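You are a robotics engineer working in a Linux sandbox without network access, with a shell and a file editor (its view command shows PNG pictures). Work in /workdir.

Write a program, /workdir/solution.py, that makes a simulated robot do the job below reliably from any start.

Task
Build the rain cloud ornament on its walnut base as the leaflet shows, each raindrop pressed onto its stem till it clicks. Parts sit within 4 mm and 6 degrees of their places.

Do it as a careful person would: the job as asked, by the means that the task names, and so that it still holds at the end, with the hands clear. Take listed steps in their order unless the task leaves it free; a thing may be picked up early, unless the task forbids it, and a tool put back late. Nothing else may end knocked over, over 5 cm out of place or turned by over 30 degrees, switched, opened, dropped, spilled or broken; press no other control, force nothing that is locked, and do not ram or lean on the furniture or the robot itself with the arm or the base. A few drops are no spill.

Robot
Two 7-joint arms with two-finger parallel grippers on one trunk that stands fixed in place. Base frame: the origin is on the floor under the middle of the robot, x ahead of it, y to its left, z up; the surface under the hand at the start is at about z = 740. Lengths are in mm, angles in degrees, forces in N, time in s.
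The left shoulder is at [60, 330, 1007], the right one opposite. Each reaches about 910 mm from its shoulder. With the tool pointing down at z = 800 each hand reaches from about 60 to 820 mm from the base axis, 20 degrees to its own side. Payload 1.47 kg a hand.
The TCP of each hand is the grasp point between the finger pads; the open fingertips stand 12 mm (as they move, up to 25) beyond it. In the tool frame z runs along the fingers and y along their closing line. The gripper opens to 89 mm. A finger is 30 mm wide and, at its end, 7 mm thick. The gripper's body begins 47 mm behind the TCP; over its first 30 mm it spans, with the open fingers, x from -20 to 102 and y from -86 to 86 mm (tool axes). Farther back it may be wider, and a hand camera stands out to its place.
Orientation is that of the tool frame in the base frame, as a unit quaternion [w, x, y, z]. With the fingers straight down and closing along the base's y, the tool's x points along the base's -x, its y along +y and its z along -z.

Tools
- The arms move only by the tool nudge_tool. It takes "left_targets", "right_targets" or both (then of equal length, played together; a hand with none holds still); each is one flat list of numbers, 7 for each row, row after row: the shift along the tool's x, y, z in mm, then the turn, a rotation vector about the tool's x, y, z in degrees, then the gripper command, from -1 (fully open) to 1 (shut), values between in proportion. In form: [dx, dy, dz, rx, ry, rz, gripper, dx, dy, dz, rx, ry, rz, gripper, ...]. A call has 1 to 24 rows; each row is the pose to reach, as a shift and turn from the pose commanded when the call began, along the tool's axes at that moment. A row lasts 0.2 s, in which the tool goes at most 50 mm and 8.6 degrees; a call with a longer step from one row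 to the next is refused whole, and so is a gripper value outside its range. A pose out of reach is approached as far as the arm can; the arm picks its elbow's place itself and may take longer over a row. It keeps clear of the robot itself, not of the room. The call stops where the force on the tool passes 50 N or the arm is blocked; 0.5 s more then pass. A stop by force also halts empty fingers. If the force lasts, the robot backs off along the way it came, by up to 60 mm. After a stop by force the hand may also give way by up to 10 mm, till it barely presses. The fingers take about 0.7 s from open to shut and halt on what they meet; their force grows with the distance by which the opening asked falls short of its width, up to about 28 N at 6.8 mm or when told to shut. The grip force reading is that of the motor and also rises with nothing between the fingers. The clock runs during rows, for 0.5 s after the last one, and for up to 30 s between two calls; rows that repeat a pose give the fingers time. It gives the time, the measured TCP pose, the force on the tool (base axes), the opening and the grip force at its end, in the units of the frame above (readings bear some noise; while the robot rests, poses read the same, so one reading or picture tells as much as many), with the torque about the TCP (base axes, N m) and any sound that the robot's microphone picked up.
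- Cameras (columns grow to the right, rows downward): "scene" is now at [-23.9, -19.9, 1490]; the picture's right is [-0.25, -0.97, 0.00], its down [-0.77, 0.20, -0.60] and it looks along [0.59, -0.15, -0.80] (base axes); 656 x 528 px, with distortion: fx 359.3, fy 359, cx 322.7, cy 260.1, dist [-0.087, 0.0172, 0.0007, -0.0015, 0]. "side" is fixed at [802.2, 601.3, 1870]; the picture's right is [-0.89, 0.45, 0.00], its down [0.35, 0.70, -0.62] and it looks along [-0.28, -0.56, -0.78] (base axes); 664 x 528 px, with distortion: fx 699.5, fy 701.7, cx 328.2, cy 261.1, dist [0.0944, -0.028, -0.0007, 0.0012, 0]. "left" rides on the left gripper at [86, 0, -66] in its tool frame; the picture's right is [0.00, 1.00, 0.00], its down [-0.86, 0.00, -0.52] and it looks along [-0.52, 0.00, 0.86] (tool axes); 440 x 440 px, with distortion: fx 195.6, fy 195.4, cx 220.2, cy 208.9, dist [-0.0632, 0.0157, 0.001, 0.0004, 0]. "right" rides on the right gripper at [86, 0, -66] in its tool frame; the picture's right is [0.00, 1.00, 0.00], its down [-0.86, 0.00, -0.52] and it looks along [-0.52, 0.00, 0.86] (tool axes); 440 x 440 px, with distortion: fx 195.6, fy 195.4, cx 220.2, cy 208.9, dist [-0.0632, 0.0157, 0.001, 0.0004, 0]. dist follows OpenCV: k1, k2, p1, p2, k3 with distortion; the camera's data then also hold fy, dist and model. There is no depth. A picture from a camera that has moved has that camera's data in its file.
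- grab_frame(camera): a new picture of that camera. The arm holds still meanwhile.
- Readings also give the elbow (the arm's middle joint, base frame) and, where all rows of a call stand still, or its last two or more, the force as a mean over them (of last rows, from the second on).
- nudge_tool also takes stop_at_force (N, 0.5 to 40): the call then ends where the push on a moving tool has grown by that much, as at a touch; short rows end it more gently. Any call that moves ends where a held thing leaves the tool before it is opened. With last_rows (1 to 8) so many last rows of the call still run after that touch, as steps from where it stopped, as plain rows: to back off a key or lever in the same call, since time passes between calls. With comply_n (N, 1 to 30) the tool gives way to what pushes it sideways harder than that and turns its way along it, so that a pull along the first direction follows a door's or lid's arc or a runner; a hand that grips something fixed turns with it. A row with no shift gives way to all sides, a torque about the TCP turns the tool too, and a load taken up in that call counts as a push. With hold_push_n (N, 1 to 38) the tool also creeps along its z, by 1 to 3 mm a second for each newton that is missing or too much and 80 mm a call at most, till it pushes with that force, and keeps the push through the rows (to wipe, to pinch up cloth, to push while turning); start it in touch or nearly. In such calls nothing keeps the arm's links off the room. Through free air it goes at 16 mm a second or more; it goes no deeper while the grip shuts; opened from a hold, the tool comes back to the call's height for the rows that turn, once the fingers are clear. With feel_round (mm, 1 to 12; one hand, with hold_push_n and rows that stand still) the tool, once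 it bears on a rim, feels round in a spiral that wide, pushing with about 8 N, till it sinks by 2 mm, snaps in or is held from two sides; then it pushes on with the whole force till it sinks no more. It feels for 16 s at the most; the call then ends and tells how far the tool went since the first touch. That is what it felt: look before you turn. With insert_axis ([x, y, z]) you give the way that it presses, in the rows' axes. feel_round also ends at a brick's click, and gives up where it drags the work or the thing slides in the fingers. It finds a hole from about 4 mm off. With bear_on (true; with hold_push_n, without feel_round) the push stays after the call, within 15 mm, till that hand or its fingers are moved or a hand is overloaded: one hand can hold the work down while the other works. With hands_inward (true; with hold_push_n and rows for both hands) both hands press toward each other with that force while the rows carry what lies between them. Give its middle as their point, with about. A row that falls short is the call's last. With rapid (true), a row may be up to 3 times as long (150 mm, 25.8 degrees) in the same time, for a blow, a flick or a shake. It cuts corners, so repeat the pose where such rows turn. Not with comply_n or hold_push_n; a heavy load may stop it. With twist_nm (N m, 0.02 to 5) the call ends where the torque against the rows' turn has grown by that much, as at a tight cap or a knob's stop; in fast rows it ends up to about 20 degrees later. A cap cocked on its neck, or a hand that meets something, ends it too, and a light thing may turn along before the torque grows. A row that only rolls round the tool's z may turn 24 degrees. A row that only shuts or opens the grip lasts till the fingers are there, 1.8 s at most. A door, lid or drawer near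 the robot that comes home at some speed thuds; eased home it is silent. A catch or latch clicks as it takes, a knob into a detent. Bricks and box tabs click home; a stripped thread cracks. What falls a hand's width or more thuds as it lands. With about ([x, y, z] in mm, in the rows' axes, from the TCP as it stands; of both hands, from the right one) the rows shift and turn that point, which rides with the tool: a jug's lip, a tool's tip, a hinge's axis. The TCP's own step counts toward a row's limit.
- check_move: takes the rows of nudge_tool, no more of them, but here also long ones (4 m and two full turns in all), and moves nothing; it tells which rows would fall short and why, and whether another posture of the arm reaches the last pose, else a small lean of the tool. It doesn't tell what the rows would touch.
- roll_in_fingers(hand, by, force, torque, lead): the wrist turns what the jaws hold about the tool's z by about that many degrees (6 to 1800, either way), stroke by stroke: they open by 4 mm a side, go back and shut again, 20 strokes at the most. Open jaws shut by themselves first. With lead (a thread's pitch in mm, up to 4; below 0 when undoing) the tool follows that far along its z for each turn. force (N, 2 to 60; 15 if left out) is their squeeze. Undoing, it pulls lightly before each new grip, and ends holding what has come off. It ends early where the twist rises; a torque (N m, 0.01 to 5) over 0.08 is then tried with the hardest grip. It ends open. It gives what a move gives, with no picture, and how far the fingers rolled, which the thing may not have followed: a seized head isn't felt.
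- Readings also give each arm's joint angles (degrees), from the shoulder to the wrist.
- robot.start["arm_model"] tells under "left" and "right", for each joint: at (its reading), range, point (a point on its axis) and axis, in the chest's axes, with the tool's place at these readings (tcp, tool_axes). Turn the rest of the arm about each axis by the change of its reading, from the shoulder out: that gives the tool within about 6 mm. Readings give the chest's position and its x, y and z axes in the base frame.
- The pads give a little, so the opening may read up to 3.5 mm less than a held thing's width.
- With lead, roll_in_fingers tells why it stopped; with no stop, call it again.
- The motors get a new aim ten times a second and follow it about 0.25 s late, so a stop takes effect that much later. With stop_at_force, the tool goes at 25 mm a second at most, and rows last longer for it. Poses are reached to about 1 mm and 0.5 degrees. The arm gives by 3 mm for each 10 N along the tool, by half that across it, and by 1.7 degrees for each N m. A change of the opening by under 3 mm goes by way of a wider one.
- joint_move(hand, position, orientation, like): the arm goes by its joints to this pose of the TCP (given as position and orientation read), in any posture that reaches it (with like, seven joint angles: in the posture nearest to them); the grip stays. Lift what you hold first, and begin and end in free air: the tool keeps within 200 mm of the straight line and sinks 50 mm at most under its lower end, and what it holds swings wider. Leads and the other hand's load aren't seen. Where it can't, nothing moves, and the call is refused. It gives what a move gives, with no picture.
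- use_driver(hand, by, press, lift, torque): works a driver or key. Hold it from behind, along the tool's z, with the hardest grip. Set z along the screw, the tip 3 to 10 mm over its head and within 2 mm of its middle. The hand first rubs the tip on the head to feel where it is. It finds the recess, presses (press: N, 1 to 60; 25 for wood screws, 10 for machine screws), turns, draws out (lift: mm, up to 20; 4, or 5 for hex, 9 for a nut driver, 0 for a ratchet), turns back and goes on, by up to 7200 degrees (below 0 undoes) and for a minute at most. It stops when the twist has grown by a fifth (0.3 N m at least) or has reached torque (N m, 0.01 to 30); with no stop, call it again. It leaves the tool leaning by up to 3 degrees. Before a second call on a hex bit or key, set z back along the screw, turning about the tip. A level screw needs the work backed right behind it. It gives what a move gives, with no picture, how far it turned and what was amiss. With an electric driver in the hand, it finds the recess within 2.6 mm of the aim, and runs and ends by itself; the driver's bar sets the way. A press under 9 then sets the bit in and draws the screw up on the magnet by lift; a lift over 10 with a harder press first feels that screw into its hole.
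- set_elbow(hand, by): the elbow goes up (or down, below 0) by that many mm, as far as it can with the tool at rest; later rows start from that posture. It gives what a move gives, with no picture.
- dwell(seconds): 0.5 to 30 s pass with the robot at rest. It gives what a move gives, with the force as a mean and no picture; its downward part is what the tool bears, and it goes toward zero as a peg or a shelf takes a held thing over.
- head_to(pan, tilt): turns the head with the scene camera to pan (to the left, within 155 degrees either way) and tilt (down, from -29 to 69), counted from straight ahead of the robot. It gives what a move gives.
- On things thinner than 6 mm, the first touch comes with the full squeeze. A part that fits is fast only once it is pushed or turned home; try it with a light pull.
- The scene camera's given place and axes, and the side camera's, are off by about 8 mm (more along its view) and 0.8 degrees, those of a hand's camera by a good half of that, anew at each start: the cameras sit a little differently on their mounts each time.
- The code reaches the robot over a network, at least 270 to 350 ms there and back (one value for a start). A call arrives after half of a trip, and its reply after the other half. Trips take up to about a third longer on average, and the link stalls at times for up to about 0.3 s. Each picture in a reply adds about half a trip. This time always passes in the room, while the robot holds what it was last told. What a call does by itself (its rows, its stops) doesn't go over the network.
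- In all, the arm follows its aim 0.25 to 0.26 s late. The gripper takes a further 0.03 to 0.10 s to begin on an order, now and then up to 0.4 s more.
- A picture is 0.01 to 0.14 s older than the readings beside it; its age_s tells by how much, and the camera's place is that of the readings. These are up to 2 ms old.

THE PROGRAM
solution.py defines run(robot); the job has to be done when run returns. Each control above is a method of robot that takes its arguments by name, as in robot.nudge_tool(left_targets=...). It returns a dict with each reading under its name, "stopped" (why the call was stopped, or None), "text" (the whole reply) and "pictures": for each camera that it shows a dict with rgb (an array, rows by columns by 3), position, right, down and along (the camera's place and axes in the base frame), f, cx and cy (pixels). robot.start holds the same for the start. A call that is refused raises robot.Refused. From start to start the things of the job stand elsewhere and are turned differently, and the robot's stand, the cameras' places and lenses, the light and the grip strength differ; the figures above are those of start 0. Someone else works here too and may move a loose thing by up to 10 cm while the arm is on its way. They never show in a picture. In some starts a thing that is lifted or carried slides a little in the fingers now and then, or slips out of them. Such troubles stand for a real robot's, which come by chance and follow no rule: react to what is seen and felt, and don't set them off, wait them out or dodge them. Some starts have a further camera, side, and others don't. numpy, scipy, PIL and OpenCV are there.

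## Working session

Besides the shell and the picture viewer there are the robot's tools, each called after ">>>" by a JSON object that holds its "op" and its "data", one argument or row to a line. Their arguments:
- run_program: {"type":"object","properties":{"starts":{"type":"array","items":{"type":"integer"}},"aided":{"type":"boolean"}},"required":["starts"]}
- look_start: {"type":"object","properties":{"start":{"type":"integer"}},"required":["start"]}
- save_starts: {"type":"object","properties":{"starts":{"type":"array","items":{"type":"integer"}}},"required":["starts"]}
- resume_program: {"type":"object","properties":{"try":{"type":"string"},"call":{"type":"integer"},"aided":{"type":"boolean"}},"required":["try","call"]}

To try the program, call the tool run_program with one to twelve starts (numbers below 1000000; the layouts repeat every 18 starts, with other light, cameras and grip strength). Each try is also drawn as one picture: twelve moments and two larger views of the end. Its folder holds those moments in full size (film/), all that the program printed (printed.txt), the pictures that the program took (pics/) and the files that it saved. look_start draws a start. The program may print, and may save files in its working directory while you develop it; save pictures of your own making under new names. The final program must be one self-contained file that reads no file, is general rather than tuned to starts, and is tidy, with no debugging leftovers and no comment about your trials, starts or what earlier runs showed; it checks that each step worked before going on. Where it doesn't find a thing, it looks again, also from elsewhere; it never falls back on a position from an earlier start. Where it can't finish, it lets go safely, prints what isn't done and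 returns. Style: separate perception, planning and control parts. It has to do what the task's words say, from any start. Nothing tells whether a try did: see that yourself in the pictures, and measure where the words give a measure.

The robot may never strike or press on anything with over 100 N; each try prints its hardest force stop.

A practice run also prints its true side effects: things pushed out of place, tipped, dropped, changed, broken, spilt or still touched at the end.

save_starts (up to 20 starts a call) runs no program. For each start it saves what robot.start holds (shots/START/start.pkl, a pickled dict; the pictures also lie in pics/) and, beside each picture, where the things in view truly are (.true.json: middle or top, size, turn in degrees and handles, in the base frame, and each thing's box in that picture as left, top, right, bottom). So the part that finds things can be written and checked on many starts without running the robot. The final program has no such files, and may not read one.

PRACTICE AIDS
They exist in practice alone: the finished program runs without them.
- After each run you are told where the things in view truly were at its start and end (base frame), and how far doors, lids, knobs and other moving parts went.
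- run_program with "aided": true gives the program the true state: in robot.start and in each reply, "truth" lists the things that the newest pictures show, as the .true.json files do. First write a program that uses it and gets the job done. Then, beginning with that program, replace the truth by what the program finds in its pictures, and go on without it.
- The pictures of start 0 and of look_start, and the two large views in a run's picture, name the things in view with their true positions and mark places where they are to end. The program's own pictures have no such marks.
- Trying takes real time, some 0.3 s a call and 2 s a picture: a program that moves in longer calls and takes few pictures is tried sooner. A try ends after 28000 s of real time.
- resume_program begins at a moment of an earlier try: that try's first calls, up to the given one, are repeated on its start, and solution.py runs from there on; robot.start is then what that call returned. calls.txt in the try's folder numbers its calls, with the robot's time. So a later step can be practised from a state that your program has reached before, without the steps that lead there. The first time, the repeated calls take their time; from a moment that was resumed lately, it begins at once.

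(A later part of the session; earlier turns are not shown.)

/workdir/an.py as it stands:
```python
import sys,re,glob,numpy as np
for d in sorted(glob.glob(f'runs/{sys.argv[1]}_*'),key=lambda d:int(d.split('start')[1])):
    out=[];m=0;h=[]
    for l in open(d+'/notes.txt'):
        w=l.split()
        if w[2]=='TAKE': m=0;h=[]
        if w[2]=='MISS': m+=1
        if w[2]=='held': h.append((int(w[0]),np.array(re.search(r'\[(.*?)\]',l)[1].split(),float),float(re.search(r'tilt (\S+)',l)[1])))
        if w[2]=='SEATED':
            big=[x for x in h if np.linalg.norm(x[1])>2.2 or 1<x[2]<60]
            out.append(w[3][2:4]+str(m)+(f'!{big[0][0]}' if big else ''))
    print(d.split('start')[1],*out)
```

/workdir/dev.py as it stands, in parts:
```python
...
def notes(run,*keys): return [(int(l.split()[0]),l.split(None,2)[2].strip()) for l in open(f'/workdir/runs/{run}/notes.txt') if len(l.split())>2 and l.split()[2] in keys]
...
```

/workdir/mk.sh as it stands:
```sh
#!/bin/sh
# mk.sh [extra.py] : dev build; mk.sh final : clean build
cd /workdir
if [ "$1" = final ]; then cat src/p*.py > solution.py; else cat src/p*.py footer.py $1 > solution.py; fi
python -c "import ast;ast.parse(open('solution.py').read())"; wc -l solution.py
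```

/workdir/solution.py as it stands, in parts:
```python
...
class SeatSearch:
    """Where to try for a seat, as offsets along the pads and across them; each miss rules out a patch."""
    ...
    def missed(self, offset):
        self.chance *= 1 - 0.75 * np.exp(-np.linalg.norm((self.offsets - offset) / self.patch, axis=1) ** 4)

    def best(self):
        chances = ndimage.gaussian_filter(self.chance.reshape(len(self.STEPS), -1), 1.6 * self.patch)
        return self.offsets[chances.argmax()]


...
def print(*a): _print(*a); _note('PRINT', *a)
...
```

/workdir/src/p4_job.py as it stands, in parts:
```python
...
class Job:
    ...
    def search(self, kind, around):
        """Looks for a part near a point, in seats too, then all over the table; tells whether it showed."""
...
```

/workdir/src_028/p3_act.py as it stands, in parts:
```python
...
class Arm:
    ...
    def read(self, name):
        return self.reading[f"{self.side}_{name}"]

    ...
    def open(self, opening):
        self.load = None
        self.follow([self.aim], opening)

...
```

>>> {"op": "run_program", "data": {
  "starts": [84,85,86,87,88,89,90,91,92,93,94,95],
  "aided": true
}}

```text
start 84: the program ran to its end; ended at 776 s after 326 calls; force stops 0; side effects: none; picture: runs/028_start84/film.png
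truly, at the start (base frame, mm): walnut base middle [570.0, -326.0, 753.0], turned 179.0 degrees; brass post middle [692.0, 60.0, 832.0], turned -90.0 degrees; brass post middle [692.0, -60.0, 832.0], turned -90.0 degrees; short stem middle [648.0, 40.0, 775.0], turned -90.0 degrees; long stem middle [692.0, 20.0, 795.0], turned -90.0 degrees; short stem middle [648.0, 0.0, 775.0], turned -90.0 degrees; long stem middle [692.0, -20.0, 795.0], turned -90.0 degrees; short stem middle [648.0, -40.0, 775.0], turned -90.0 degrees; white cloud middle [676.0, -532.0, 793.0], turned -83.0 degrees; small gray cloud middle [590.0, -460.0, 779.0], turned -90.0 degrees; sun middle [590.0, -550.0, 790.0], turned -90.0 degrees; raindrop middle [456.0, -53.0, 758.0], turned -74.0 degrees; raindrop middle [549.0, -241.0, 758.0], turned -72.0 degrees; raindrop middle [596.0, -106.0, 758.0], turned 78.0 degrees; raindrop middle [683.0, -157.0, 758.0], turned 8.0 degrees; raindrop middle [534.0, -75.0, 758.0], turned -132.0 degrees
truly, at the end (base frame, mm): walnut base middle [571.0, -328.0, 753.0], turned 179.0 degrees; brass post middle [461.0, -326.0, 835.0], turned -91.0 degrees; brass post middle [681.0, -329.0, 835.0], turned -76.0 degrees; short stem middle [571.0, -328.0, 778.0], turned -121.0 degrees; long stem middle [535.0, -327.0, 798.0], turned -76.0 degrees; short stem middle [643.0, -329.0, 778.0], turned -121.0 degrees; long stem middle [607.0, -328.0, 798.0], turned -136.0 degrees; short stem middle [499.0, -327.0, 778.0], turned -151.0 degrees; white cloud middle [571.0, -327.0, 956.0], turned 179.0 degrees; small gray cloud middle [631.0, -328.0, 1002.0], turned 179.0 degrees; sun middle [511.0, -326.0, 1013.0], turned 179.0 degrees; raindrop middle [643.0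, -329.0, 817.0], turned -42.0 degrees; raindrop middle [535.0, -327.0, 857.0], turned -157.0 degrees; raindrop middle [607.0, -328.0, 857.0], turned 33.0 degrees; raindrop middle [499.0, -327.0, 817.0], turned -18.0 degrees; raindrop middle [571.0, -328.0, 817.0], turned -115.0 degrees
raindrop at -72 mm: the raindrop is no longer where it was
raindrop at -36 mm: the raindrop slipped out of the fingers
The ornament is built.
t 775.7 cpu 67

start 85: the program ran to its end; ended at 685 s after 289 calls; force stops 0; side effects: none; picture: runs/028_start85/film.png
truly, at the start (base frame, mm): walnut base middle [580.0, -204.0, 753.0], turned -90.0 degrees; brass post middle [642.0, 110.0, 832.0], turned -90.0 degrees; brass post middle [642.0, -10.0, 832.0], turned -90.0 degrees; short stem middle [598.0, 90.0, 775.0], turned -90.0 degrees; long stem middle [642.0, 70.0, 795.0], turned -90.0 degrees; short stem middle [598.0, 50.0, 775.0], turned -90.0 degrees; long stem middle [642.0, 30.0, 795.0], turned -90.0 degrees; short stem middle [598.0, 10.0, 775.0], turned -90.0 degrees; white cloud middle [720.0, -402.0, 793.0], turned -102.0 degrees; small gray cloud middle [540.0, -410.0, 779.0], turned -90.0 degrees; sun middle [540.0, -500.0, 790.0], turned -90.0 degrees; raindrop middle [710.0, 95.0, 758.0], turned 130.0 degrees; raindrop middle [715.0, -64.0, 758.0], turned -39.0 degrees; raindrop middle [545.0, 138.0, 758.0], turned 22.0 degrees; raindrop middle [394.0, 66.0, 758.0], turned 97.0 degrees; raindrop middle [432.0, -394.0, 758.0], turned 118.0 degrees
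truly, at the end (base frame, mm): walnut base middle [580.0, -204.0, 753.0], turned -90.0 degrees; brass post middle [580.0, -314.0, 835.0], turned -90.0 degrees; brass post middle [579.0, -94.0, 835.0], turned -135.0 degrees; short stem middle [580.0, -204.0, 778.0], turned -119.0 degrees; long stem middle [580.0, -240.0, 798.0], turned -60.0 degrees; short stem middle [580.0, -132.0, 778.0], turned -105.0 degrees; long stem middle [580.0, -168.0, 798.0], turned -135.0 degrees; short stem middle [581.0, -276.0, 778.0], turned -120.0 degrees; white cloud middle [579.0, -204.0, 956.0], turned -90.0 degrees; small gray cloud middle [579.0, -143.0, 1002.0], turned -90.0 degrees; sun middle [579.0, -263.0, 1013.0], turned -90.0 degrees; raindrop middle [580.0, -240.0, 857.0], turned 129.0 degrees; raindrop middle [581.0, -276.0, 817.0], turned -29.0 degrees; raindrop middle [580.0, -168.0, 857.0], turned -66.0 degrees; raindrop middle [580.0, -204.0, 817.0], turned 55.0 degrees; raindrop middle [580.0, -132.0, 817.0], turned 152.0 degrees
The ornament is built.
t 684.6 cpu 49

start 86: the program ran to its end; ended at 685 s after 289 calls; force stops 0; side effects: none; picture: runs/028_start86/film.png
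truly, at the start (base frame, mm): walnut base middle [570.0, -223.0, 753.0], turned -89.0 degrees; brass post middle [642.0, 60.0, 832.0], turned -90.0 degrees; brass post middle [642.0, -60.0, 832.0], turned -90.0 degrees; short stem middle [598.0, 40.0, 775.0], turned -90.0 degrees; long stem middle [642.0, 20.0, 795.0], turned -90.0 degrees; short stem middle [598.0, 0.0, 775.0], turned -90.0 degrees; long stem middle [642.0, -20.0, 795.0], turned -90.0 degrees; short stem middle [598.0, -40.0, 775.0], turned -90.0 degrees; white cloud middle [678.0, -417.0, 793.0], turned -90.0 degrees; small gray cloud middle [540.0, -460.0, 779.0], turned -90.0 degrees; sun middle [540.0, -550.0, 790.0], turned -90.0 degrees; raindrop middle [515.0, 135.0, 758.0], turned 175.0 degrees; raindrop middle [365.0, -8.0, 758.0], turned -49.0 degrees; raindrop middle [452.0, -38.0, 758.0], turned 21.0 degrees; raindrop middle [406.0, -177.0, 758.0], turned -158.0 degrees; raindrop middle [504.0, 52.0, 758.0], turned 150.0 degrees
truly, at the end (base frame, mm): walnut base middle [571.0, -223.0, 753.0], turned -89.0 degrees; brass post middle [573.0, -333.0, 835.0], turned -89.0 degrees; brass post middle [568.0, -113.0, 835.0], turned 76.0 degrees; short stem middle [571.0, -223.0, 778.0], turned -119.0 degrees; long stem middle [571.0, -259.0, 798.0], turned -119.0 degrees; short stem middle [569.0, -151.0, 778.0], turned -104.0 degrees; long stem middle [570.0, -187.0, 798.0], turned -118.0 degrees; short stem middle [572.0, -295.0, 778.0], turned -118.0 degrees; white cloud middle [570.0, -224.0, 956.0], turned -89.0 degrees; small gray cloud middle [569.0, -163.0, 1002.0], turned -89.0 degrees; sun middle [572.0, -283.0, 1013.0], turned -88.0 degrees; raindrop middle [571.0,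 -259.0, 857.0], turned 116.0 degrees; raindrop middle [570.0, -187.0, 857.0], turned -105.0 degrees; raindrop middle [569.0, -151.0, 817.0], turned 0.0 degrees; raindrop middle [572.0, -295.0, 817.0], turned -165.0 degrees; raindrop middle [571.0, -223.0, 817.0], turned 116.0 degrees
The ornament is built.
t 684.9 cpu 46

start 87: the program ran to its end; ended at 653 s after 277 calls; force stops 0; side effects: none; picture: runs/028_start87/film.png
truly, at the start (base frame, mm): walnut base middle [584.0, -214.0, 753.0], turned -92.0 degrees; brass post middle [642.0, 110.0, 832.0], turned -90.0 degrees; brass post middle [642.0, -10.0, 832.0], turned -90.0 degrees; short stem middle [598.0, 90.0, 775.0], turned -90.0 degrees; long stem middle [642.0, 70.0, 795.0], turned -90.0 degrees; short stem middle [598.0, 50.0, 775.0], turned -90.0 degrees; long stem middle [642.0, 30.0, 795.0], turned -90.0 degrees; short stem middle [598.0, 10.0, 775.0], turned -90.0 degrees; white cloud middle [765.0, -406.0, 793.0], turned -78.0 degrees; small gray cloud middle [540.0, -410.0, 779.0], turned -90.0 degrees; sun middle [540.0, -500.0, 790.0], turned -90.0 degrees; raindrop middle [354.0, -176.0, 758.0], turned -152.0 degrees; raindrop middle [450.0, 89.0, 758.0], turned 29.0 degrees; raindrop middle [483.0, -118.0, 758.0], turned 174.0 degrees; raindrop middle [450.0, -348.0, 758.0], turned -29.0 degrees; raindrop middle [462.0, -6.0, 758.0], turned 157.0 degrees
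truly, at the end (base frame, mm): walnut base middle [584.0, -214.0, 753.0], turned -92.0 degrees; brass post middle [580.0, -324.0, 835.0], turned -92.0 degrees; brass post middle [588.0, -104.0, 835.0], turned -78.0 degrees; short stem middle [584.0, -214.0, 778.0], turned -122.0 degrees; long stem middle [583.0, -250.0, 798.0], turned -62.0 degrees; short stem middle [587.0, -142.0, 778.0], turned -107.0 degrees; long stem middle [586.0, -178.0, 798.0], turned -137.0 degrees; short stem middle [582.0, -286.0, 778.0], turned -122.0 degrees; white cloud middle [584.0, -214.0, 956.0], turned -92.0 degrees; small gray cloud middle [586.0, -155.0, 1002.0], turned -92.0 degrees; sun middle [582.0, -274.0, 1013.0], turned -92.0 degrees; raindrop middle [583.0, -250.0, 857.0], turned -138.0 degrees; raindrop middle [584.0, -214.0, 817.0], turned -4.0 degrees; raindrop middle [582.0, -286.0, 817.0], turned 154.0 degrees; raindrop middle [586.0, -178.0, 857.0], turned -21.0 degrees; raindrop middle [587.0, -142.0, 817.0], turned 134.0 degrees
The ornament is built.
t 652.5 cpu 51

start 88: the program ran to its end; ended at 810 s after 353 calls; force stops 0; side effects: none; picture: runs/028_start88/film.png
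truly, at the start (base frame, mm): walnut base middle [614.0, -302.0, 753.0], turned 90.0 degrees; brass post middle [642.0, 110.0, 832.0], turned -90.0 degrees; brass post middle [642.0, -10.0, 832.0], turned -90.0 degrees; short stem middle [598.0, 90.0, 775.0], turned -90.0 degrees; long stem middle [642.0, 70.0, 795.0], turned -90.0 degrees; short stem middle [598.0, 50.0, 775.0], turned -90.0 degrees; long stem middle [642.0, 30.0, 795.0], turned -90.0 degrees; short stem middle [598.0, 10.0, 775.0], turned -90.0 degrees; white cloud middle [700.0, -401.0, 793.0], turned -87.0 degrees; small gray cloud middle [540.0, -410.0, 779.0], turned -90.0 degrees; sun middle [540.0, -500.0, 790.0], turned -90.0 degrees; raindrop middle [452.0, -38.0, 758.0], turned 117.0 degrees; raindrop middle [585.0, -69.0, 758.0], turned -171.0 degrees; raindrop middle [426.0, -102.0, 758.0], turned -81.0 degrees; raindrop middle [506.0, 175.0, 758.0], turned -95.0 degrees; raindrop middle [469.0, -189.0, 758.0], turned -13.0 degrees
truly, at the end (base frame, mm): walnut base middle [614.0, -302.0, 753.0], turned 90.0 degrees; brass post middle [614.0, -192.0, 835.0], turned -121.0 degrees; brass post middle [615.0, -412.0, 835.0], turned -105.0 degrees; short stem middle [615.0, -302.0, 778.0], turned -120.0 degrees; long stem middle [615.0, -266.0, 798.0], turned -60.0 degrees; short stem middle [615.0, -374.0, 778.0], turned -135.0 degrees; long stem middle [615.0, -338.0, 798.0], turned -135.0 degrees; short stem middle [614.0, -230.0, 778.0], turned -124.0 degrees; white cloud middle [615.0, -301.0, 956.0], turned 90.0 degrees; small gray cloud middle [615.0, -361.0, 1002.0], turned 90.0 degrees; sun middle [615.0, -241.0, 1013.0], turned 90.0 degrees; raindrop middle [615.0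, -374.0, 817.0], turned 64.0 degrees; raindrop middle [615.0, -338.0, 857.0], turned -172.0 degrees; raindrop middle [614.0, -230.0, 817.0], turned -105.0 degrees; raindrop middle [615.0, -266.0, 857.0], turned -154.0 degrees; raindrop middle [615.0, -302.0, 817.0], turned -26.0 degrees
raindrop at -72 mm: the raindrop is no longer where it was
The ornament is built.
t 809.9 cpu 58

start 89: the program ran to its end; ended at 660 s after 281 calls; force stops 0; side effects: none; picture: runs/028_start89/film.png
truly, at the start (base frame, mm): walnut base middle [577.0, -184.0, 753.0], turned -76.0 degrees; brass post middle [642.0, 110.0, 832.0], turned -90.0 degrees; brass post middle [642.0, -10.0, 832.0], turned -90.0 degrees; short stem middle [598.0, 90.0, 775.0], turned -90.0 degrees; long stem middle [642.0, 70.0, 795.0], turned -90.0 degrees; short stem middle [598.0, 50.0, 775.0], turned -90.0 degrees; long stem middle [642.0, 30.0, 795.0], turned -90.0 degrees; short stem middle [598.0, 10.0, 775.0], turned -90.0 degrees; white cloud middle [754.0, -419.0, 793.0], turned -103.0 degrees; small gray cloud middle [540.0, -410.0, 779.0], turned -90.0 degrees; sun middle [540.0, -500.0, 790.0], turned -90.0 degrees; raindrop middle [686.0, -52.0, 758.0], turned -3.0 degrees; raindrop middle [434.0, 121.0, 758.0], turned 82.0 degrees; raindrop middle [425.0, 20.0, 758.0], turned 65.0 degrees; raindrop middle [369.0, -86.0, 758.0], turned 85.0 degrees; raindrop middle [699.0, 71.0, 758.0], turned -121.0 degrees
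truly, at the end (base frame, mm): walnut base middle [577.0, -184.0, 753.0], turned -76.0 degrees; brass post middle [603.0, -291.0, 835.0], turned -76.0 degrees; brass post middle [550.0, -77.0, 835.0], turned -121.0 degrees; short stem middle [577.0, -184.0, 778.0], turned -105.0 degrees; long stem middle [585.0, -219.0, 798.0], turned -46.0 degrees; short stem middle [560.0, -115.0, 778.0], turned -106.0 degrees; long stem middle [569.0, -149.0, 798.0], turned -121.0 degrees; short stem middle [594.0, -254.0, 778.0], turned -121.0 degrees; white cloud middle [577.0, -184.0, 956.0], turned -76.0 degrees; small gray cloud middle [563.0, -126.0, 1002.0], turned -76.0 degrees; sun middle [592.0, -242.0, 1013.0], turned -76.0 degrees; raindrop middle [569.0, -149.0, 857.0], turned -14.0 degrees; raindrop middle [577.0, -184.0, 817.0], turned 37.0 degrees; raindrop middle [560.0, -115.0, 817.0], turned 39.0 degrees; raindrop middle [594.0, -254.0, 817.0], turned 65.0 degrees; raindrop middle [585.0, -219.0, 857.0], turned -96.0 degrees
The ornament is built.
t 659.7 cpu 51

start 90: the program ran to its end; ended at 681 s after 290 calls; force stops 0; side effects: none; picture: runs/028_start90/film.png
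truly, at the start (base frame, mm): walnut base middle [422.0, -240.0, 753.0], turned -168.0 degrees; brass post middle [642.0, 110.0, 832.0], turned -90.0 degrees; brass post middle [642.0, -10.0, 832.0], turned -90.0 degrees; short stem middle [598.0, 90.0, 775.0], turned -90.0 degrees; long stem middle [642.0, 70.0, 795.0], turned -90.0 degrees; short stem middle [598.0, 50.0, 775.0], turned -90.0 degrees; long stem middle [642.0, 30.0, 795.0], turned -90.0 degrees; short stem middle [598.0, 10.0, 775.0], turned -90.0 degrees; white cloud middle [707.0, -408.0, 793.0], turned -86.0 degrees; small gray cloud middle [540.0, -410.0, 779.0], turned -90.0 degrees; sun middle [540.0, -500.0, 790.0], turned -90.0 degrees; raindrop middle [605.0, -239.0, 758.0], turned -68.0 degrees; raindrop middle [466.0, 200.0, 758.0], turned -175.0 degrees; raindrop middle [630.0, -181.0, 758.0], turned 31.0 degrees; raindrop middle [494.0, 98.0, 758.0], turned -146.0 degrees; raindrop middle [503.0, -86.0, 758.0], turned 9.0 degrees
truly, at the end (base frame, mm): walnut base middle [423.0, -241.0, 753.0], turned -168.0 degrees; brass post middle [315.0, -263.0, 835.0], turned -18.0 degrees; brass post middle [530.0, -218.0, 835.0], turned -78.0 degrees; short stem middle [423.0, -240.0, 778.0], turned -169.0 degrees; long stem middle [388.0, -248.0, 798.0], turned 42.0 degrees; short stem middle [493.0, -226.0, 778.0], turned -123.0 degrees; long stem middle [458.0, -233.0, 798.0], turned -105.0 degrees; short stem middle [353.0, -256.0, 778.0], turned 162.0 degrees; white cloud middle [423.0, -241.0, 956.0], turned -168.0 degrees; small gray cloud middle [482.0, -228.0, 1002.0], turned -168.0 degrees; sun middle [365.0, -253.0, 1013.0], turned -168.0 degrees; raindrop middle [388.0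, -248.0, 857.0], turned -73.0 degrees; raindrop middle [493.0, -226.0, 817.0], turned 138.0 degrees; raindrop middle [353.0, -256.0, 817.0], turned 31.0 degrees; raindrop middle [458.0, -233.0, 857.0], turned 150.0 degrees; raindrop middle [423.0, -240.0, 817.0], turned -3.0 degrees
The ornament is built.
t 681.0 cpu 47

start 91: the program ran to its end; ended at 652 s after 281 calls; force stops 0; side effects: none; picture: runs/028_start91/film.png
truly, at the start (base frame, mm): walnut base middle [585.0, -260.0, 753.0], turned -90.0 degrees; brass post middle [642.0, 60.0, 832.0], turned -90.0 degrees; brass post middle [642.0, -60.0, 832.0], turned -90.0 degrees; short stem middle [598.0, 40.0, 775.0], turned -90.0 degrees; long stem middle [642.0, 20.0, 795.0], turned -90.0 degrees; short stem middle [598.0, 0.0, 775.0], turned -90.0 degrees; long stem middle [642.0, -20.0, 795.0], turned -90.0 degrees; short stem middle [598.0, -40.0, 775.0], turned -90.0 degrees; white cloud middle [671.0, -351.0, 793.0], turned -86.0 degrees; small gray cloud middle [540.0, -460.0, 779.0], turned -90.0 degrees; sun middle [540.0, -550.0, 790.0], turned -90.0 degrees; raindrop middle [382.0, -30.0, 758.0], turned 172.0 degrees; raindrop middle [515.0, -77.0, 758.0], turned 115.0 degrees; raindrop middle [380.0, -278.0, 758.0], turned -170.0 degrees; raindrop middle [707.0, -13.0, 758.0], turned -55.0 degrees; raindrop middle [699.0, -179.0, 758.0], turned 164.0 degrees
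truly, at the end (base frame, mm): walnut base middle [585.0, -258.0, 753.0], turned -90.0 degrees; brass post middle [586.0, -368.0, 835.0], turned -90.0 degrees; brass post middle [585.0, -148.0, 835.0], turned -75.0 degrees; short stem middle [585.0, -258.0, 778.0], turned -120.0 degrees; long stem middle [585.0, -294.0, 798.0], turned -120.0 degrees; short stem middle [585.0, -186.0, 778.0], turned -105.0 degrees; long stem middle [585.0, -222.0, 798.0], turned -120.0 degrees; short stem middle [586.0, -330.0, 778.0], turned -120.0 degrees; white cloud middle [586.0, -257.0, 956.0], turned -90.0 degrees; small gray cloud middle [586.0, -197.0, 1002.0], turned -90.0 degrees; sun middle [586.0, -317.0, 1013.0], turned -90.0 degrees; raindrop middle [585.0, -186.0, 817.0], turned 144.0 degrees; raindrop middle [585.0, -258.0, 817.0], turned 87.0 degrees; raindrop middle [585.0, -222.0, 857.0], turned -126.0 degrees; raindrop middle [585.0, -294.0, 857.0], turned -152.0 degrees; raindrop middle [586.0, -330.0, 817.0], turned -150.0 degrees
The ornament is built.
t 651.4 cpu 48

start 92: the program ran to its end; ended at 666 s after 280 calls; force stops 0; side effects: none; picture: runs/028_start92/film.png
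truly, at the start (base frame, mm): walnut base middle [581.0, -189.0, 753.0], turned -92.0 degrees; brass post middle [642.0, 110.0, 832.0], turned -90.0 degrees; brass post middle [642.0, -10.0, 832.0], turned -90.0 degrees; short stem middle [598.0, 90.0, 775.0], turned -90.0 degrees; long stem middle [642.0, 70.0, 795.0], turned -90.0 degrees; short stem middle [598.0, 50.0, 775.0], turned -90.0 degrees; long stem middle [642.0, 30.0, 795.0], turned -90.0 degrees; short stem middle [598.0, 10.0, 775.0], turned -90.0 degrees; white cloud middle [721.0, -432.0, 793.0], turned -95.0 degrees; small gray cloud middle [540.0, -410.0, 779.0], turned -90.0 degrees; sun middle [540.0, -500.0, 790.0], turned -90.0 degrees; raindrop middle [680.0, -74.0, 758.0], turned 48.0 degrees; raindrop middle [525.0, 88.0, 758.0], turned -23.0 degrees; raindrop middle [363.0, -98.0, 758.0], turned -77.0 degrees; raindrop middle [424.0, -130.0, 758.0], turned -19.0 degrees; raindrop middle [397.0, -321.0, 758.0], turned 35.0 degrees
truly, at the end (base frame, mm): walnut base middle [581.0, -189.0, 753.0], turned -92.0 degrees; brass post middle [577.0, -299.0, 835.0], turned -92.0 degrees; brass post middle [586.0, -79.0, 835.0], turned -77.0 degrees; short stem middle [582.0, -189.0, 778.0], turned -122.0 degrees; long stem middle [580.0, -225.0, 798.0], turned -62.0 degrees; short stem middle [584.0, -117.0, 778.0], turned -107.0 degrees; long stem middle [583.0, -153.0, 798.0], turned -137.0 degrees; short stem middle [579.0, -261.0, 778.0], turned -122.0 degrees; white cloud middle [581.0, -189.0, 956.0], turned -92.0 degrees; small gray cloud middle [583.0, -128.0, 1002.0], turned -92.0 degrees; sun middle [579.0, -248.0, 1013.0], turned -92.0 degrees; raindrop middle [580.0, -225.0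, 857.0], turned 43.0 degrees; raindrop middle [582.0, -189.0, 817.0], turned -55.0 degrees; raindrop middle [579.0, -261.0, 817.0], turned -106.0 degrees; raindrop middle [584.0, -117.0, 817.0], turned -26.0 degrees; raindrop middle [583.0, -153.0, 857.0], turned 62.0 degrees
The ornament is built.
t 666.0 cpu 47

start 93: the program ran to its end; ended at 670 s after 281 calls; force stops 0; side effects: none; picture: runs/028_start93/film.png
truly, at the start (base frame, mm): walnut base middle [579.0, -186.0, 753.0], turned 86.0 degrees; brass post middle [642.0, 110.0, 832.0], turned -90.0 degrees; brass post middle [642.0, -10.0, 832.0], turned -90.0 degrees; short stem middle [598.0, 90.0, 775.0], turned -90.0 degrees; long stem middle [642.0, 70.0, 795.0], turned -90.0 degrees; short stem middle [598.0, 50.0, 775.0], turned -90.0 degrees; long stem middle [642.0, 30.0, 795.0], turned -90.0 degrees; short stem middle [598.0, 10.0, 775.0], turned -90.0 degrees; white cloud middle [728.0, -444.0, 793.0], turned -62.0 degrees; small gray cloud middle [540.0, -410.0, 779.0], turned -90.0 degrees; sun middle [540.0, -500.0, 790.0], turned -90.0 degrees; raindrop middle [527.0, 66.0, 758.0], turned 57.0 degrees; raindrop middle [447.0, -204.0, 758.0], turned 116.0 degrees; raindrop middle [476.0, -155.0, 758.0], turned 71.0 degrees; raindrop middle [482.0, 200.0, 758.0], turned 16.0 degrees; raindrop middle [417.0, -395.0, 758.0], turned 148.0 degrees
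truly, at the end (base frame, mm): walnut base middle [579.0, -187.0, 753.0], turned 86.0 degrees; brass post middle [587.0, -77.0, 835.0], turned -63.0 degrees; brass post middle [572.0, -297.0, 835.0], turned -109.0 degrees; short stem middle [579.0, -187.0, 778.0], turned -109.0 degrees; long stem middle [581.0, -151.0, 798.0], turned -64.0 degrees; short stem middle [574.0, -259.0, 778.0], turned -124.0 degrees; long stem middle [577.0, -223.0, 798.0], turned -148.0 degrees; short stem middle [584.0, -115.0, 778.0], turned -109.0 degrees; white cloud middle [579.0, -187.0, 956.0], turned 86.0 degrees; small gray cloud middle [575.0, -246.0, 1002.0], turned 86.0 degrees; sun middle [583.0, -127.0, 1013.0], turned 86.0 degrees; raindrop middle [574.0, -259.0, 817.0], turned 24.0 degrees; raindrop middle [584.0, -115.0, 817.0], turned 129.0 degrees; raindrop middle [577.0, -223.0, 857.0], turned 52.0 degrees; raindrop middle [579.0, -187.0, 817.0], turned -33.0 degrees; raindrop middle [581.0, -151.0, 857.0], turned 169.0 degrees
The ornament is built.
t 669.9 cpu 47

start 94: the program ran to its end; ended at 699 s after 287 calls; force stops 0; side effects: none; picture: runs/028_start94/film.png
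truly, at the start (base frame, mm): walnut base middle [553.0, -214.0, 753.0], turned -80.0 degrees; brass post middle [642.0, 110.0, 832.0], turned -90.0 degrees; brass post middle [642.0, -10.0, 832.0], turned -90.0 degrees; short stem middle [598.0, 90.0, 775.0], turned -90.0 degrees; long stem middle [642.0, 70.0, 795.0], turned -90.0 degrees; short stem middle [598.0, 50.0, 775.0], turned -90.0 degrees; long stem middle [642.0, 30.0, 795.0], turned -90.0 degrees; short stem middle [598.0, 10.0, 775.0], turned -90.0 degrees; white cloud middle [702.0, -429.0, 793.0], turned -89.0 degrees; small gray cloud middle [540.0, -410.0, 779.0], turned -90.0 degrees; sun middle [540.0, -500.0, 790.0], turned -90.0 degrees; raindrop middle [701.0, -43.0, 758.0], turned 135.0 degrees; raindrop middle [482.0, 55.0, 758.0], turned 96.0 degrees; raindrop middle [394.0, -95.0, 758.0], turned -42.0 degrees; raindrop middle [709.0, -142.0, 758.0], turned 128.0 degrees; raindrop middle [420.0, -181.0, 758.0], turned 64.0 degrees
truly, at the end (base frame, mm): walnut base middle [554.0, -212.0, 753.0], turned -81.0 degrees; brass post middle [572.0, -321.0, 835.0], turned -81.0 degrees; brass post middle [536.0, -104.0, 835.0], turned -126.0 degrees; short stem middle [554.0, -212.0, 778.0], turned -111.0 degrees; long stem middle [560.0, -248.0, 798.0], turned -51.0 degrees; short stem middle [542.0, -141.0, 778.0], turned -111.0 degrees; long stem middle [548.0, -177.0, 798.0], turned -125.0 degrees; short stem middle [566.0, -283.0, 778.0], turned -125.0 degrees; white cloud middle [554.0, -212.0, 956.0], turned -81.0 degrees; small gray cloud middle [544.0, -154.0, 1002.0], turned -81.0 degrees; sun middle [564.0, -272.0, 1013.0], turned -81.0 degrees; raindrop middle [560.0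, -248.0, 857.0], turned 126.0 degrees; raindrop middle [554.0, -212.0, 817.0], turned 62.0 degrees; raindrop middle [566.0, -283.0, 817.0], turned -66.0 degrees; raindrop middle [548.0, -177.0, 857.0], turned 109.0 degrees; raindrop middle [542.0, -141.0, 817.0], turned 64.0 degrees
The ornament is built.
t 699.0 cpu 45

start 95: the program ran to its end; ended at 840 s after 334 calls; force stops 0; side effects: none; picture: runs/028_start95/film.png
truly, at the start (base frame, mm): walnut base middle [450.0, -180.0, 753.0], turned -15.0 degrees; brass post middle [642.0, 110.0, 832.0], turned -90.0 degrees; brass post middle [642.0, -10.0, 832.0], turned -90.0 degrees; short stem middle [598.0, 90.0, 775.0], turned -90.0 degrees; long stem middle [642.0, 70.0, 795.0], turned -90.0 degrees; short stem middle [598.0, 50.0, 775.0], turned -90.0 degrees; long stem middle [642.0, 30.0, 795.0], turned -90.0 degrees; short stem middle [598.0, 10.0, 775.0], turned -90.0 degrees; white cloud middle [642.0, -451.0, 793.0], turned -87.0 degrees; small gray cloud middle [540.0, -410.0, 779.0], turned -90.0 degrees; sun middle [540.0, -500.0, 790.0], turned -90.0 degrees; raindrop middle [796.0, 67.0, 758.0], turned 179.0 degrees; raindrop middle [710.0, 101.0, 758.0], turned -68.0 degrees; raindrop middle [384.0, 33.0, 758.0], turned -38.0 degrees; raindrop middle [471.0, -348.0, 758.0], turned -62.0 degrees; raindrop middle [447.0, -56.0, 758.0], turned -167.0 degrees
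truly, at the end (base frame, mm): walnut base middle [451.0, -180.0, 753.0], turned -15.0 degrees; brass post middle [558.0, -208.0, 835.0], turned -90.0 degrees; brass post middle [345.0, -152.0, 835.0], turned -59.0 degrees; short stem middle [381.0, -162.0, 778.0], turned 166.0 degrees; long stem middle [486.0, -189.0, 798.0], turned 16.0 degrees; short stem middle [451.0, -180.0, 778.0], turned -105.0 degrees; long stem middle [416.0, -171.0, 798.0], turned -150.0 degrees; short stem middle [521.0, -199.0, 778.0], turned -119.0 degrees; white cloud middle [451.0, -181.0, 956.0], turned -15.0 degrees; small gray cloud middle [393.0, -165.0, 1002.0], turned -15.0 degrees; sun middle [509.0, -196.0, 1013.0], turned -15.0 degrees; raindrop middle [416.0, -171.0, 857.0], turned 31.0 degrees; raindrop middle [486.0, -189.0, 857.0], turned -152.0 degrees; raindrop middle [381.0, -162.0, 817.0], turned -60.0 degrees; raindrop middle [521.0, -199.0, 817.0], turned -49.0 degrees; raindrop middle [451.0, -180.0, 817.0], turned 178.0 degrees
The ornament is built.
t 839.8 cpu 85
```

View /workdir/runs/028_start85/film.png

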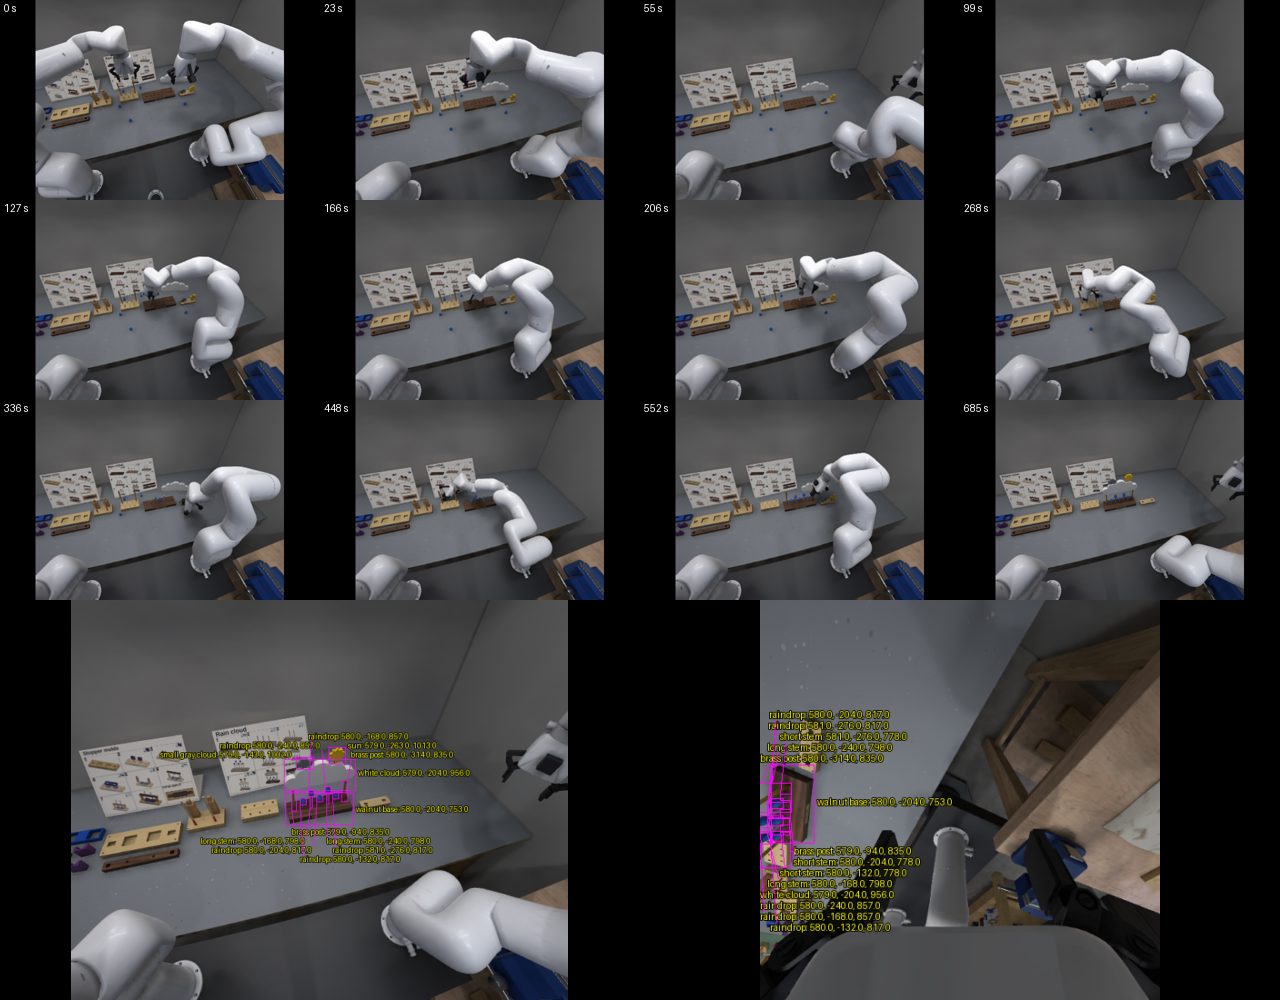

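```bash
cd /workdir; python an.py 028; for r in runs/028_*; do echo $r snaps $(grep -c "HEARD.*snap" $r/notes.txt) other: $(grep HEARD $r/notes.txt | grep -v snap | cut -c1-70 | tr '\n' ';') ; done; ls runs/028_start85 runs/028_start85/film; grep -h "STOP\|SHORT\|FEELFOR\|tally" runs/028_*/notes.txt | cut -c1-150 | head -40
```

```text
84 sh0 sh0 sh0 lo0 lo0 ra0 ra0 ra0 ra0 ra0 po0!241 po0 wh0 su0 gr0
85 sh0 sh0 sh0 lo0 lo0 ra0 ra0 ra0 ra0 ra0 po0 po0 wh0 su0 gr0
86 sh0 sh0 sh0 lo0 lo0 ra0 ra0 ra0 ra0 ra0 po0 po0 wh0 su1 gr0
87 sh0 sh0 sh0 lo0 lo0 ra0 ra0 ra0 ra0 ra0 po0 po0 wh0 su0 gr0
88 sh0 sh0 sh0!80 lo0 lo0 ra0 ra0 ra0!173 ra0 ra0 po0 po0 wh0 su0!263 gr6!286
89 sh0 sh0 sh0 lo0 lo0 ra0 ra0 ra0 ra0 ra0 po0 po0 wh0 su0 gr0
90 sh0 sh0 sh0 lo0 lo0 ra0 ra0 ra0 ra0 ra0 po0 po0 wh0 su0 gr0!272
91 sh0 sh0 sh0 lo0 lo0 ra0 ra0 ra0 ra0 ra0!195 po0 po0 wh0 su0 gr0
92 sh0 sh0 sh0 lo0 lo0 ra0 ra0 ra0 ra0 ra0 po0 po0 wh0 su0 gr0
93 sh0 sh0 sh0 lo0 lo0 ra0 ra0 ra0 ra0 ra0 po0 po0 wh0 su0 gr0
94 sh0!47 sh0 sh0 lo0 lo0 ra0 ra0 ra0 ra0 ra0 po0 po0 wh0 su0 gr0
95 sh0 sh0 sh0 lo0 lo0 ra0 ra0 ra0 ra0 ra0 po0 po0 wh0 su0 gr0
runs/028_start84 snaps 5 other:
runs/028_start85 snaps 5 other:
runs/028_start86 snaps 5 other:
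runs/028_start87 snaps 5 other:
runs/028_start88 snaps 5 other:
runs/028_start89 snaps 5 other:
runs/028_start90 snaps 5 other:
runs/028_start91 snaps 5 other:
runs/028_start92 snaps 5 other:
runs/028_start93 snaps 5 other:
runs/028_start94 snaps 5 other:
runs/028_start95 snaps 5 other:
runs/028_start85:
calls.txt
film
film.png
log.pkl
notes.txt
pics
printed.txt
solution.py

runs/028_start85/film:
00_0s.png
01_23s.png
02_55s.png
03_99s.png
04_127s.png
05_166s.png
06_206s.png
07_268s.png
08_336s.png
09_448s.png
10_552s.png
11_685s.png
189 t441 STOP stopped in row 8 (right hand): the held thing left the tool;
71 t172 tally short stem (1, 1) 2
74 t185 tally short stem (1, 1) 2
```

```bash
cd /workdir; awk '$1>=255' runs/028_start88/notes.txt | cut -c1-170 | head -110
```

```text
255 t601 SEATED ('white cloud', 0) [ 555. -249. 1158.] yaw138 tilt-12 [  15    0   -1   86   -9   85 -123]
255 t601 TAKE r sun [ 540. -500.  818.] yaw90 tilt0 cost0.4
258 t610 feel 3 [-0.3  0.3 -1. ] [-0.3, -0.2, -0.2] 
263 t624 held sun true-est(tool) [ 0.1 -0.8  6. ] tilt 0 w 9.9 27.7
263 t624 track white cloud True 0.22 [-1.1 -0.6 -0.1] true-est [0.7 0.1 0.2]
266 t633 feel 3 [ 1.1  0.3 15.2] [0.3, 0.1, 1.1] stop
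267 t635 feel 6 [ 0.8 -0.2 15.2] [-0.2, -0.6, 1.2] stop
267 t635 PECK [ 614. -243. 1040.] yaw-90 tilt-0 rim24.0 touch6.2 left6.2
272 t641 SEATED ('sun', 60.0) [ 573. -299. 1201.] yaw-126 tilt-12 [ 27   7 -33  72  14  94 123]
272 t641 TAKE r gray cloud [ 539. -416.  803.] yaw90 tilt38 cost2.1
272 t641 tight [68, 68, 68, 68, 68, 68, 68, 68, 68, 68, 68, 68, 68, 68, 68, 68, 68, 68, 68, 68, 68, 68, 68, 68, 68, 68, 68, 68, 68, 68, 68, 68, 68, 68, 68, 68, 68, 68, 68
278 t662 feel 3 [-0.3 -0.7  1. ] [-0.1, -0.3, 0.3] 
280 t666 tight [9, 11, 20, 45, 65, 68, 68, 68, 68]
282 t672 UNWIND right 68 [ 58 -24 -51  97 -18  97 -99]
286 t684 held gray cloud true-est(tool) [-0.2 -0.1  0.8] tilt 3 w 10.2 28.7
286 t684 track white cloud True 1.00 [ 0.2 -0.5 -0. ] true-est [0.2 0.8 0.2]
289 t690 feel 3 [-0.   0.1 34.6] [0.8, 0.2, 1.5] stop
290 t692 feel 6 [ 0.6  0.2 34.5] [0.6, -0.6, 1.3] stop
290 t692 PECK [ 615. -356. 1027.] yaw-90 tilt37 rim24.0 touch25.6 left25.5
290 t692 MISS [-0.   0.7]
293 t695 held gray cloud true-est(tool) [-0.6 -0.6  2.6] tilt 5 w 10.2 27.4
293 t695 track white cloud True 0.96 [0.1 0.5 0.1] true-est [0.7 0.7 0.2]
296 t705 feel 3 [ 0.2  0.3 -0.1] [0.1, -0.5, 0.4] 
297 t706 RIM 14.9
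300 t710 feel 3 [ 0.8  0.3 22.8] [-0.4, 0.6, 0.9] stop
301 t712 feel 6 [ 0.1  0.  20.9] [-0.8, 0.2, -0.5] stop
301 t712 PECK [ 614. -356. 1027.] yaw-90 tilt37 rim14.9 touch13.8 left11.9
301 t712 MISS [-0.3  0.3]
304 t716 held gray cloud true-est(tool) [-1.2 -0.7  3.4] tilt 5 w 10.2 28.0
304 t716 track white cloud True 0.96 [ 1.2 -1.2 -0.1] true-est [0.6 0.5 0.2]
307 t722 feel 3 [ 0.3  0.2 34.5] [-0.3, -0.3, 1.7] stop
308 t724 feel 6 [ 0.8  0.3 34.5] [0.1, -0.2, 0.9] stop
308 t724 PECK [ 615. -355. 1027.] yaw-90 tilt37 rim14.9 touch25.5 left25.5
308 t724 MISS [0.4 0.3]
311 t727 held gray cloud true-est(tool) [-1.5 -0.4  2.6] tilt 5 w 10.2 28.1
311 t727 track white cloud True 1.00 [0.4 0.3 0.1] true-est [-0.1 -0.9  0.2]
314 t733 feel 3 [ 0.2 -0.6 34.5] [-0.3, -0.7, 0.9] stop
315 t735 feel 6 [ 0.9  0.4 34.6] [-0.4, -0.2, 0.9] stop
315 t735 PECK [ 615. -353. 1027.] yaw-90 tilt37 rim25.5 touch25.5 left25.6
315 t735 MISS [-1.3  0.7]
318 t738 held gray cloud true-est(tool) [-1.3 -0.2  2.8] tilt 5 w 10.2 27.8
318 t738 track white cloud True 1.00 [ 0.2 -0.4 -0. ] true-est [ 0.5 -1.2  0.2]
321 t744 feel 3 [ 0.4  0.4 34.7] [-0.2, -0.3, 0.3] stop
322 t746 feel 6 [ 1.   0.7 34.4] [-0.1, -0.9, 1.0] stop
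322 t746 PECK [ 615. -355. 1027.] yaw-90 tilt37 rim25.5 touch25.7 left25.4
322 t746 MISS [0.5 0.8]
325 t749 held gray cloud true-est(tool) [-1.2 -0.5  3.6] tilt 5 w 10.2 27.6
325 t749 track white cloud True 1.00 [0.5 0.2 0. ] true-est [ 0.7 -1.6  0.2]
328 t755 feel 3 [-0.   0.3 34.2] [0.8, 0.3, 1.0] stop
329 t757 feel 6 [ 0.7  0.4 34.4] [-1.2, -0.5, 1.6] stop
329 t757 PECK [ 615. -355. 1027.] yaw-90 tilt37 rim25.7 touch25.2 left25.4
329 t757 MISS [0.8 0.3]
332 t760 held gray cloud true-est(tool) [-0.9 -1.   2.8] tilt 5 w 10.2 27.8
332 t760 track white cloud True 0.92 [-0.1  1.2  0.1] true-est [ 0.8 -0.5  0.2]
335 t767 feel 3 [ 0.6 -0.3 22.4] [0.6, -1.1, 0.4] stop
336 t770 feel 6 [ 0.7 -0.  21. ] [0.0, 0.7, 0.9] stop
336 t770 PECK [ 614. -353. 1027.] yaw-90 tilt37 rim25.7 touch13.4 left12.0
345 t788 SEATED ('gray cloud', -60.0) [ 578. -320. 1173.] yaw132 tilt-12 [ -37    7   47   79  -15   89 -123]
346 t790 UNWIND right 47 [ -46  -17   37   98   10   94 -130]
352 t806 track base True 0.97 [ 0.  -0.1 -0. ] true-est [ 0.1 -0.1  0.1]
353 t810 PRINT The ornament is built.
```

```bash
cd /workdir; cat > t57.py <<'EOF'
from solution import *
import builtins
s=SeatSearch([1,1])
for o in [(0,.7),(-.3,.3),(.4,.3),(-1.3,.7),(.5,.8),(.8,.3)]:
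    builtins.print(s.best(),o); s.missed(np.array(o))
builtins.print(s.best())
for p in ([1,1],[1,2.5]):
    s=SeatSearch(p); L=[]
    for i in range(8):
        L.append(s.best().tolist()); s.missed(s.best())
    builtins.print(L)
EOF
python t57.py; for r in 011 014 015 016 025 027 028; do python an.py $r; done | grep -o "\(su\|gr\|wh\)[0-9]*" | sort | uniq -c; grep -h "held \(sun\|gray\|white\)" runs/0{11,14,15,16,25,28}_*/notes.txt | awk '{for(i=1;i<=NF;i++) if($i=="tilt") print $4, $(i+1)}' | sort | uniq -c
```

```text
[0. 0.] (0, 0.7)
     60 gr0
      2 gr1
      1 gr6
     54 su0
      2 su1
      3 su3
      1 su4
     60 wh0
      2 wh1
      1 wh3
     65 gray 0
      3 gray 1
      1 gray 2
      1 gray 3
      7 gray 5
     68 sun 0
     15 sun 1
      1 sun 6
     57 white 0
     16 white 1Traceback (most recent call last):
  File "/workdir/t57.py", line 5, in <module>
    builtins.print(s.best(),o); s.missed(np.array(o))
                                ~~~~~~~~^^^^^^^^^^^^^
  File "/workdir/solution.py", line 2145, in g
    if after: after(s, r, *a, **k)
              ~~~~~^^^^^^^^^^^^^^^
  File "/workdir/solution.py", line 2159, in <lambda>
    _wrap(SeatSearch, 'missed', lambda s, r, o: _note('MISS', o))
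                                                ~~~~~^^^^^^^^^^^
  File "/workdir/solution.py", line 2135, in _note
    def _note(*a): _R.notes.append(f'{len(_R.log)} t{_R.t:.0f} ' + ' '.join(map(str, a)))
                   ^^^^^^^^
AttributeError: 'NoneType' object has no attribute 'notes'
```

```bash
cd /workdir; ./mk.sh final; python t57.py; ./mk.sh; for r in 011 014 015 016 025 027 028; do python an.py $r | grep "\(su\|gr\|wh\)[1-9]" | sed "s/^/$r /" | awk '{print $1,$2,$(NF-2),$(NF-1),$NF}'; done; ls runs/028_start88/pics | tail -22; sed -n 272,287p runs/028_start88/calls.txt | cut -c1-160
```

```text
2110 solution.py
[0. 0.] (0, 0.7)
[0. 0.] (-0.3, 0.3)
[ 0.5 -0.5] (0.4, 0.3)
[-1.  -0.5] (-1.3, 0.7)
[ 1.  -0.5] (0.5, 0.8)
[ 1.  -0.5] (0.8, 0.3)
[-1.  -0.5]
[[0.0, 0.0], [0.0, 0.0], [-1.0, 0.0], [1.0, 0.0], [-1.5, 0.0], [1.5, 0.0], [0.0, -1.0], [0.0, 1.0]]
[[0.0, 0.0], [-1.0, 0.0], [1.0, 0.0], [-1.5, 0.0], [1.5, 0.0], [0.0, 0.0], [-2.5, 0.0], [2.5, 0.0]]
2190 solution.py
011 0 wh0 su4 gr0
011 4 wh0 su3 gr1
011 9 wh1 su0 gr0
011 12 wh0 su3 gr0
011 13 wh1 su0 gr0!281
011 15 wh0 su3 gr0
015 29 wh0 su0 gr1
016 56 wh3!240 su0 gr0
016 64 wh0 su1!335 gr0
028 86 wh0 su1 gr0
028 88 wh0 su0!263 gr6!286
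349_right.json
349_right.png
356_right.json
356_right.png
363_right.json
363_right.png
371_right.json
371_right.png
378_right.json
378_right.png
385_right.json
385_right.png
387_right.json
387_right.png
390_right.json
390_right.png
392_right.json
392_right.png
396_right.json
396_right.png
399_right.json
399_right.png
272 641.1 s grab_frame
273 648.1 s nudge_tool
274 654.2 s nudge_tool
275 655.5 s nudge_tool
276 657.2 s nudge_tool
277 660.2 s nudge_tool
278 662.3 s nudge_tool
279 664.0 s nudge_tool
280 666.5 s nudge_tool
281 670.0 s nudge_tool
282 672.3 s nudge_tool
283 674.7 s joint_move
284 680.3 s nudge_tool
285 683.9 s nudge_tool
286 684.2 s grab_frame
287 685.5 s nudge_tool
```

```bash
cd /workdir; cat > t58.py <<'EOF'
import glob,re,numpy as np
def vec(s): return np.array([float(x) for x in s.replace(',',' ').split()])
from scipy.spatial.transform import Rotation as R
rows=[]
for f in sorted(glob.glob('runs/0[12][0-9]_start*/notes.txt')):
    L=open(f).read().split('\n'); st=None
    for l in L:
        m=re.search(r'held (sun|gray cloud) true-est\(tool\) \[(.*?)\] tilt (\d+)',l)
        if m: st=dict(kind=m[1],h=vec(m[2]),tilt=int(m[3]),c=None,feel=None); continue
        if not st: continue
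        m=re.search(r'track white cloud True .* true-est \[(.*?)\]',l)
        if m: st['c']=vec(m[1])
        m=re.search(r'feel 3 \[(.*?)\]',l)
        if m and st['feel'] is None: st['feel']=vec(m[1])
        if 'RIM' in l: st['feel']=None
        m=re.search(r'PECK \[.*?\] yaw(-?\d+) tilt(-?\d+).*left(-?[\d.]+)',l)
        if m and st['c'] is not None and st['feel'] is not None:
            yaw,tilt=int(m[1]),int(m[2])
            Z=R.from_euler('z',yaw,degrees=True).as_matrix()
            T=Z@R.from_euler('y',-tilt,degrees=True).as_matrix()@np.diag([1,-1,-1])
            o=(T@st['h']+st['feel']-st['c'])@Z
            rows.append((f[5:16],st['kind'][:2],st['tilt'],tilt,o[:2].round(1),float(m[3]))); st=None
for r in rows:
    if r[-1]>20 or abs(r[4]).max()>1.2: print(*r)
print(len(rows), np.std([r[4] for r in rows if r[-1]<20],0))
EOF
python t58.py
```

```text
028_start86 su 0 0 [-2.  -1.1] 23.0
028_start88 gr 3 37 [ 1.  -0.1] 25.5
028_start88 gr 5 37 [1.5 0.7] 11.9
028_start88 gr 5 37 [1.4 0.4] 25.5
028_start88 gr 5 37 [0.1 0.7] 25.6
028_start88 gr 5 37 [-1.   0.1] 25.4
028_start88 gr 5 37 [-0.7 -0.2] 25.4
028_start89 su 0 0 [-0.6  2. ] -0.2
028_start94 su 0 0 [1.4 0.5] -0.1
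028_start94 gr 0 -7 [-0.4 -2.1] -0.5
34 [0.68320784 0.79567549]
```

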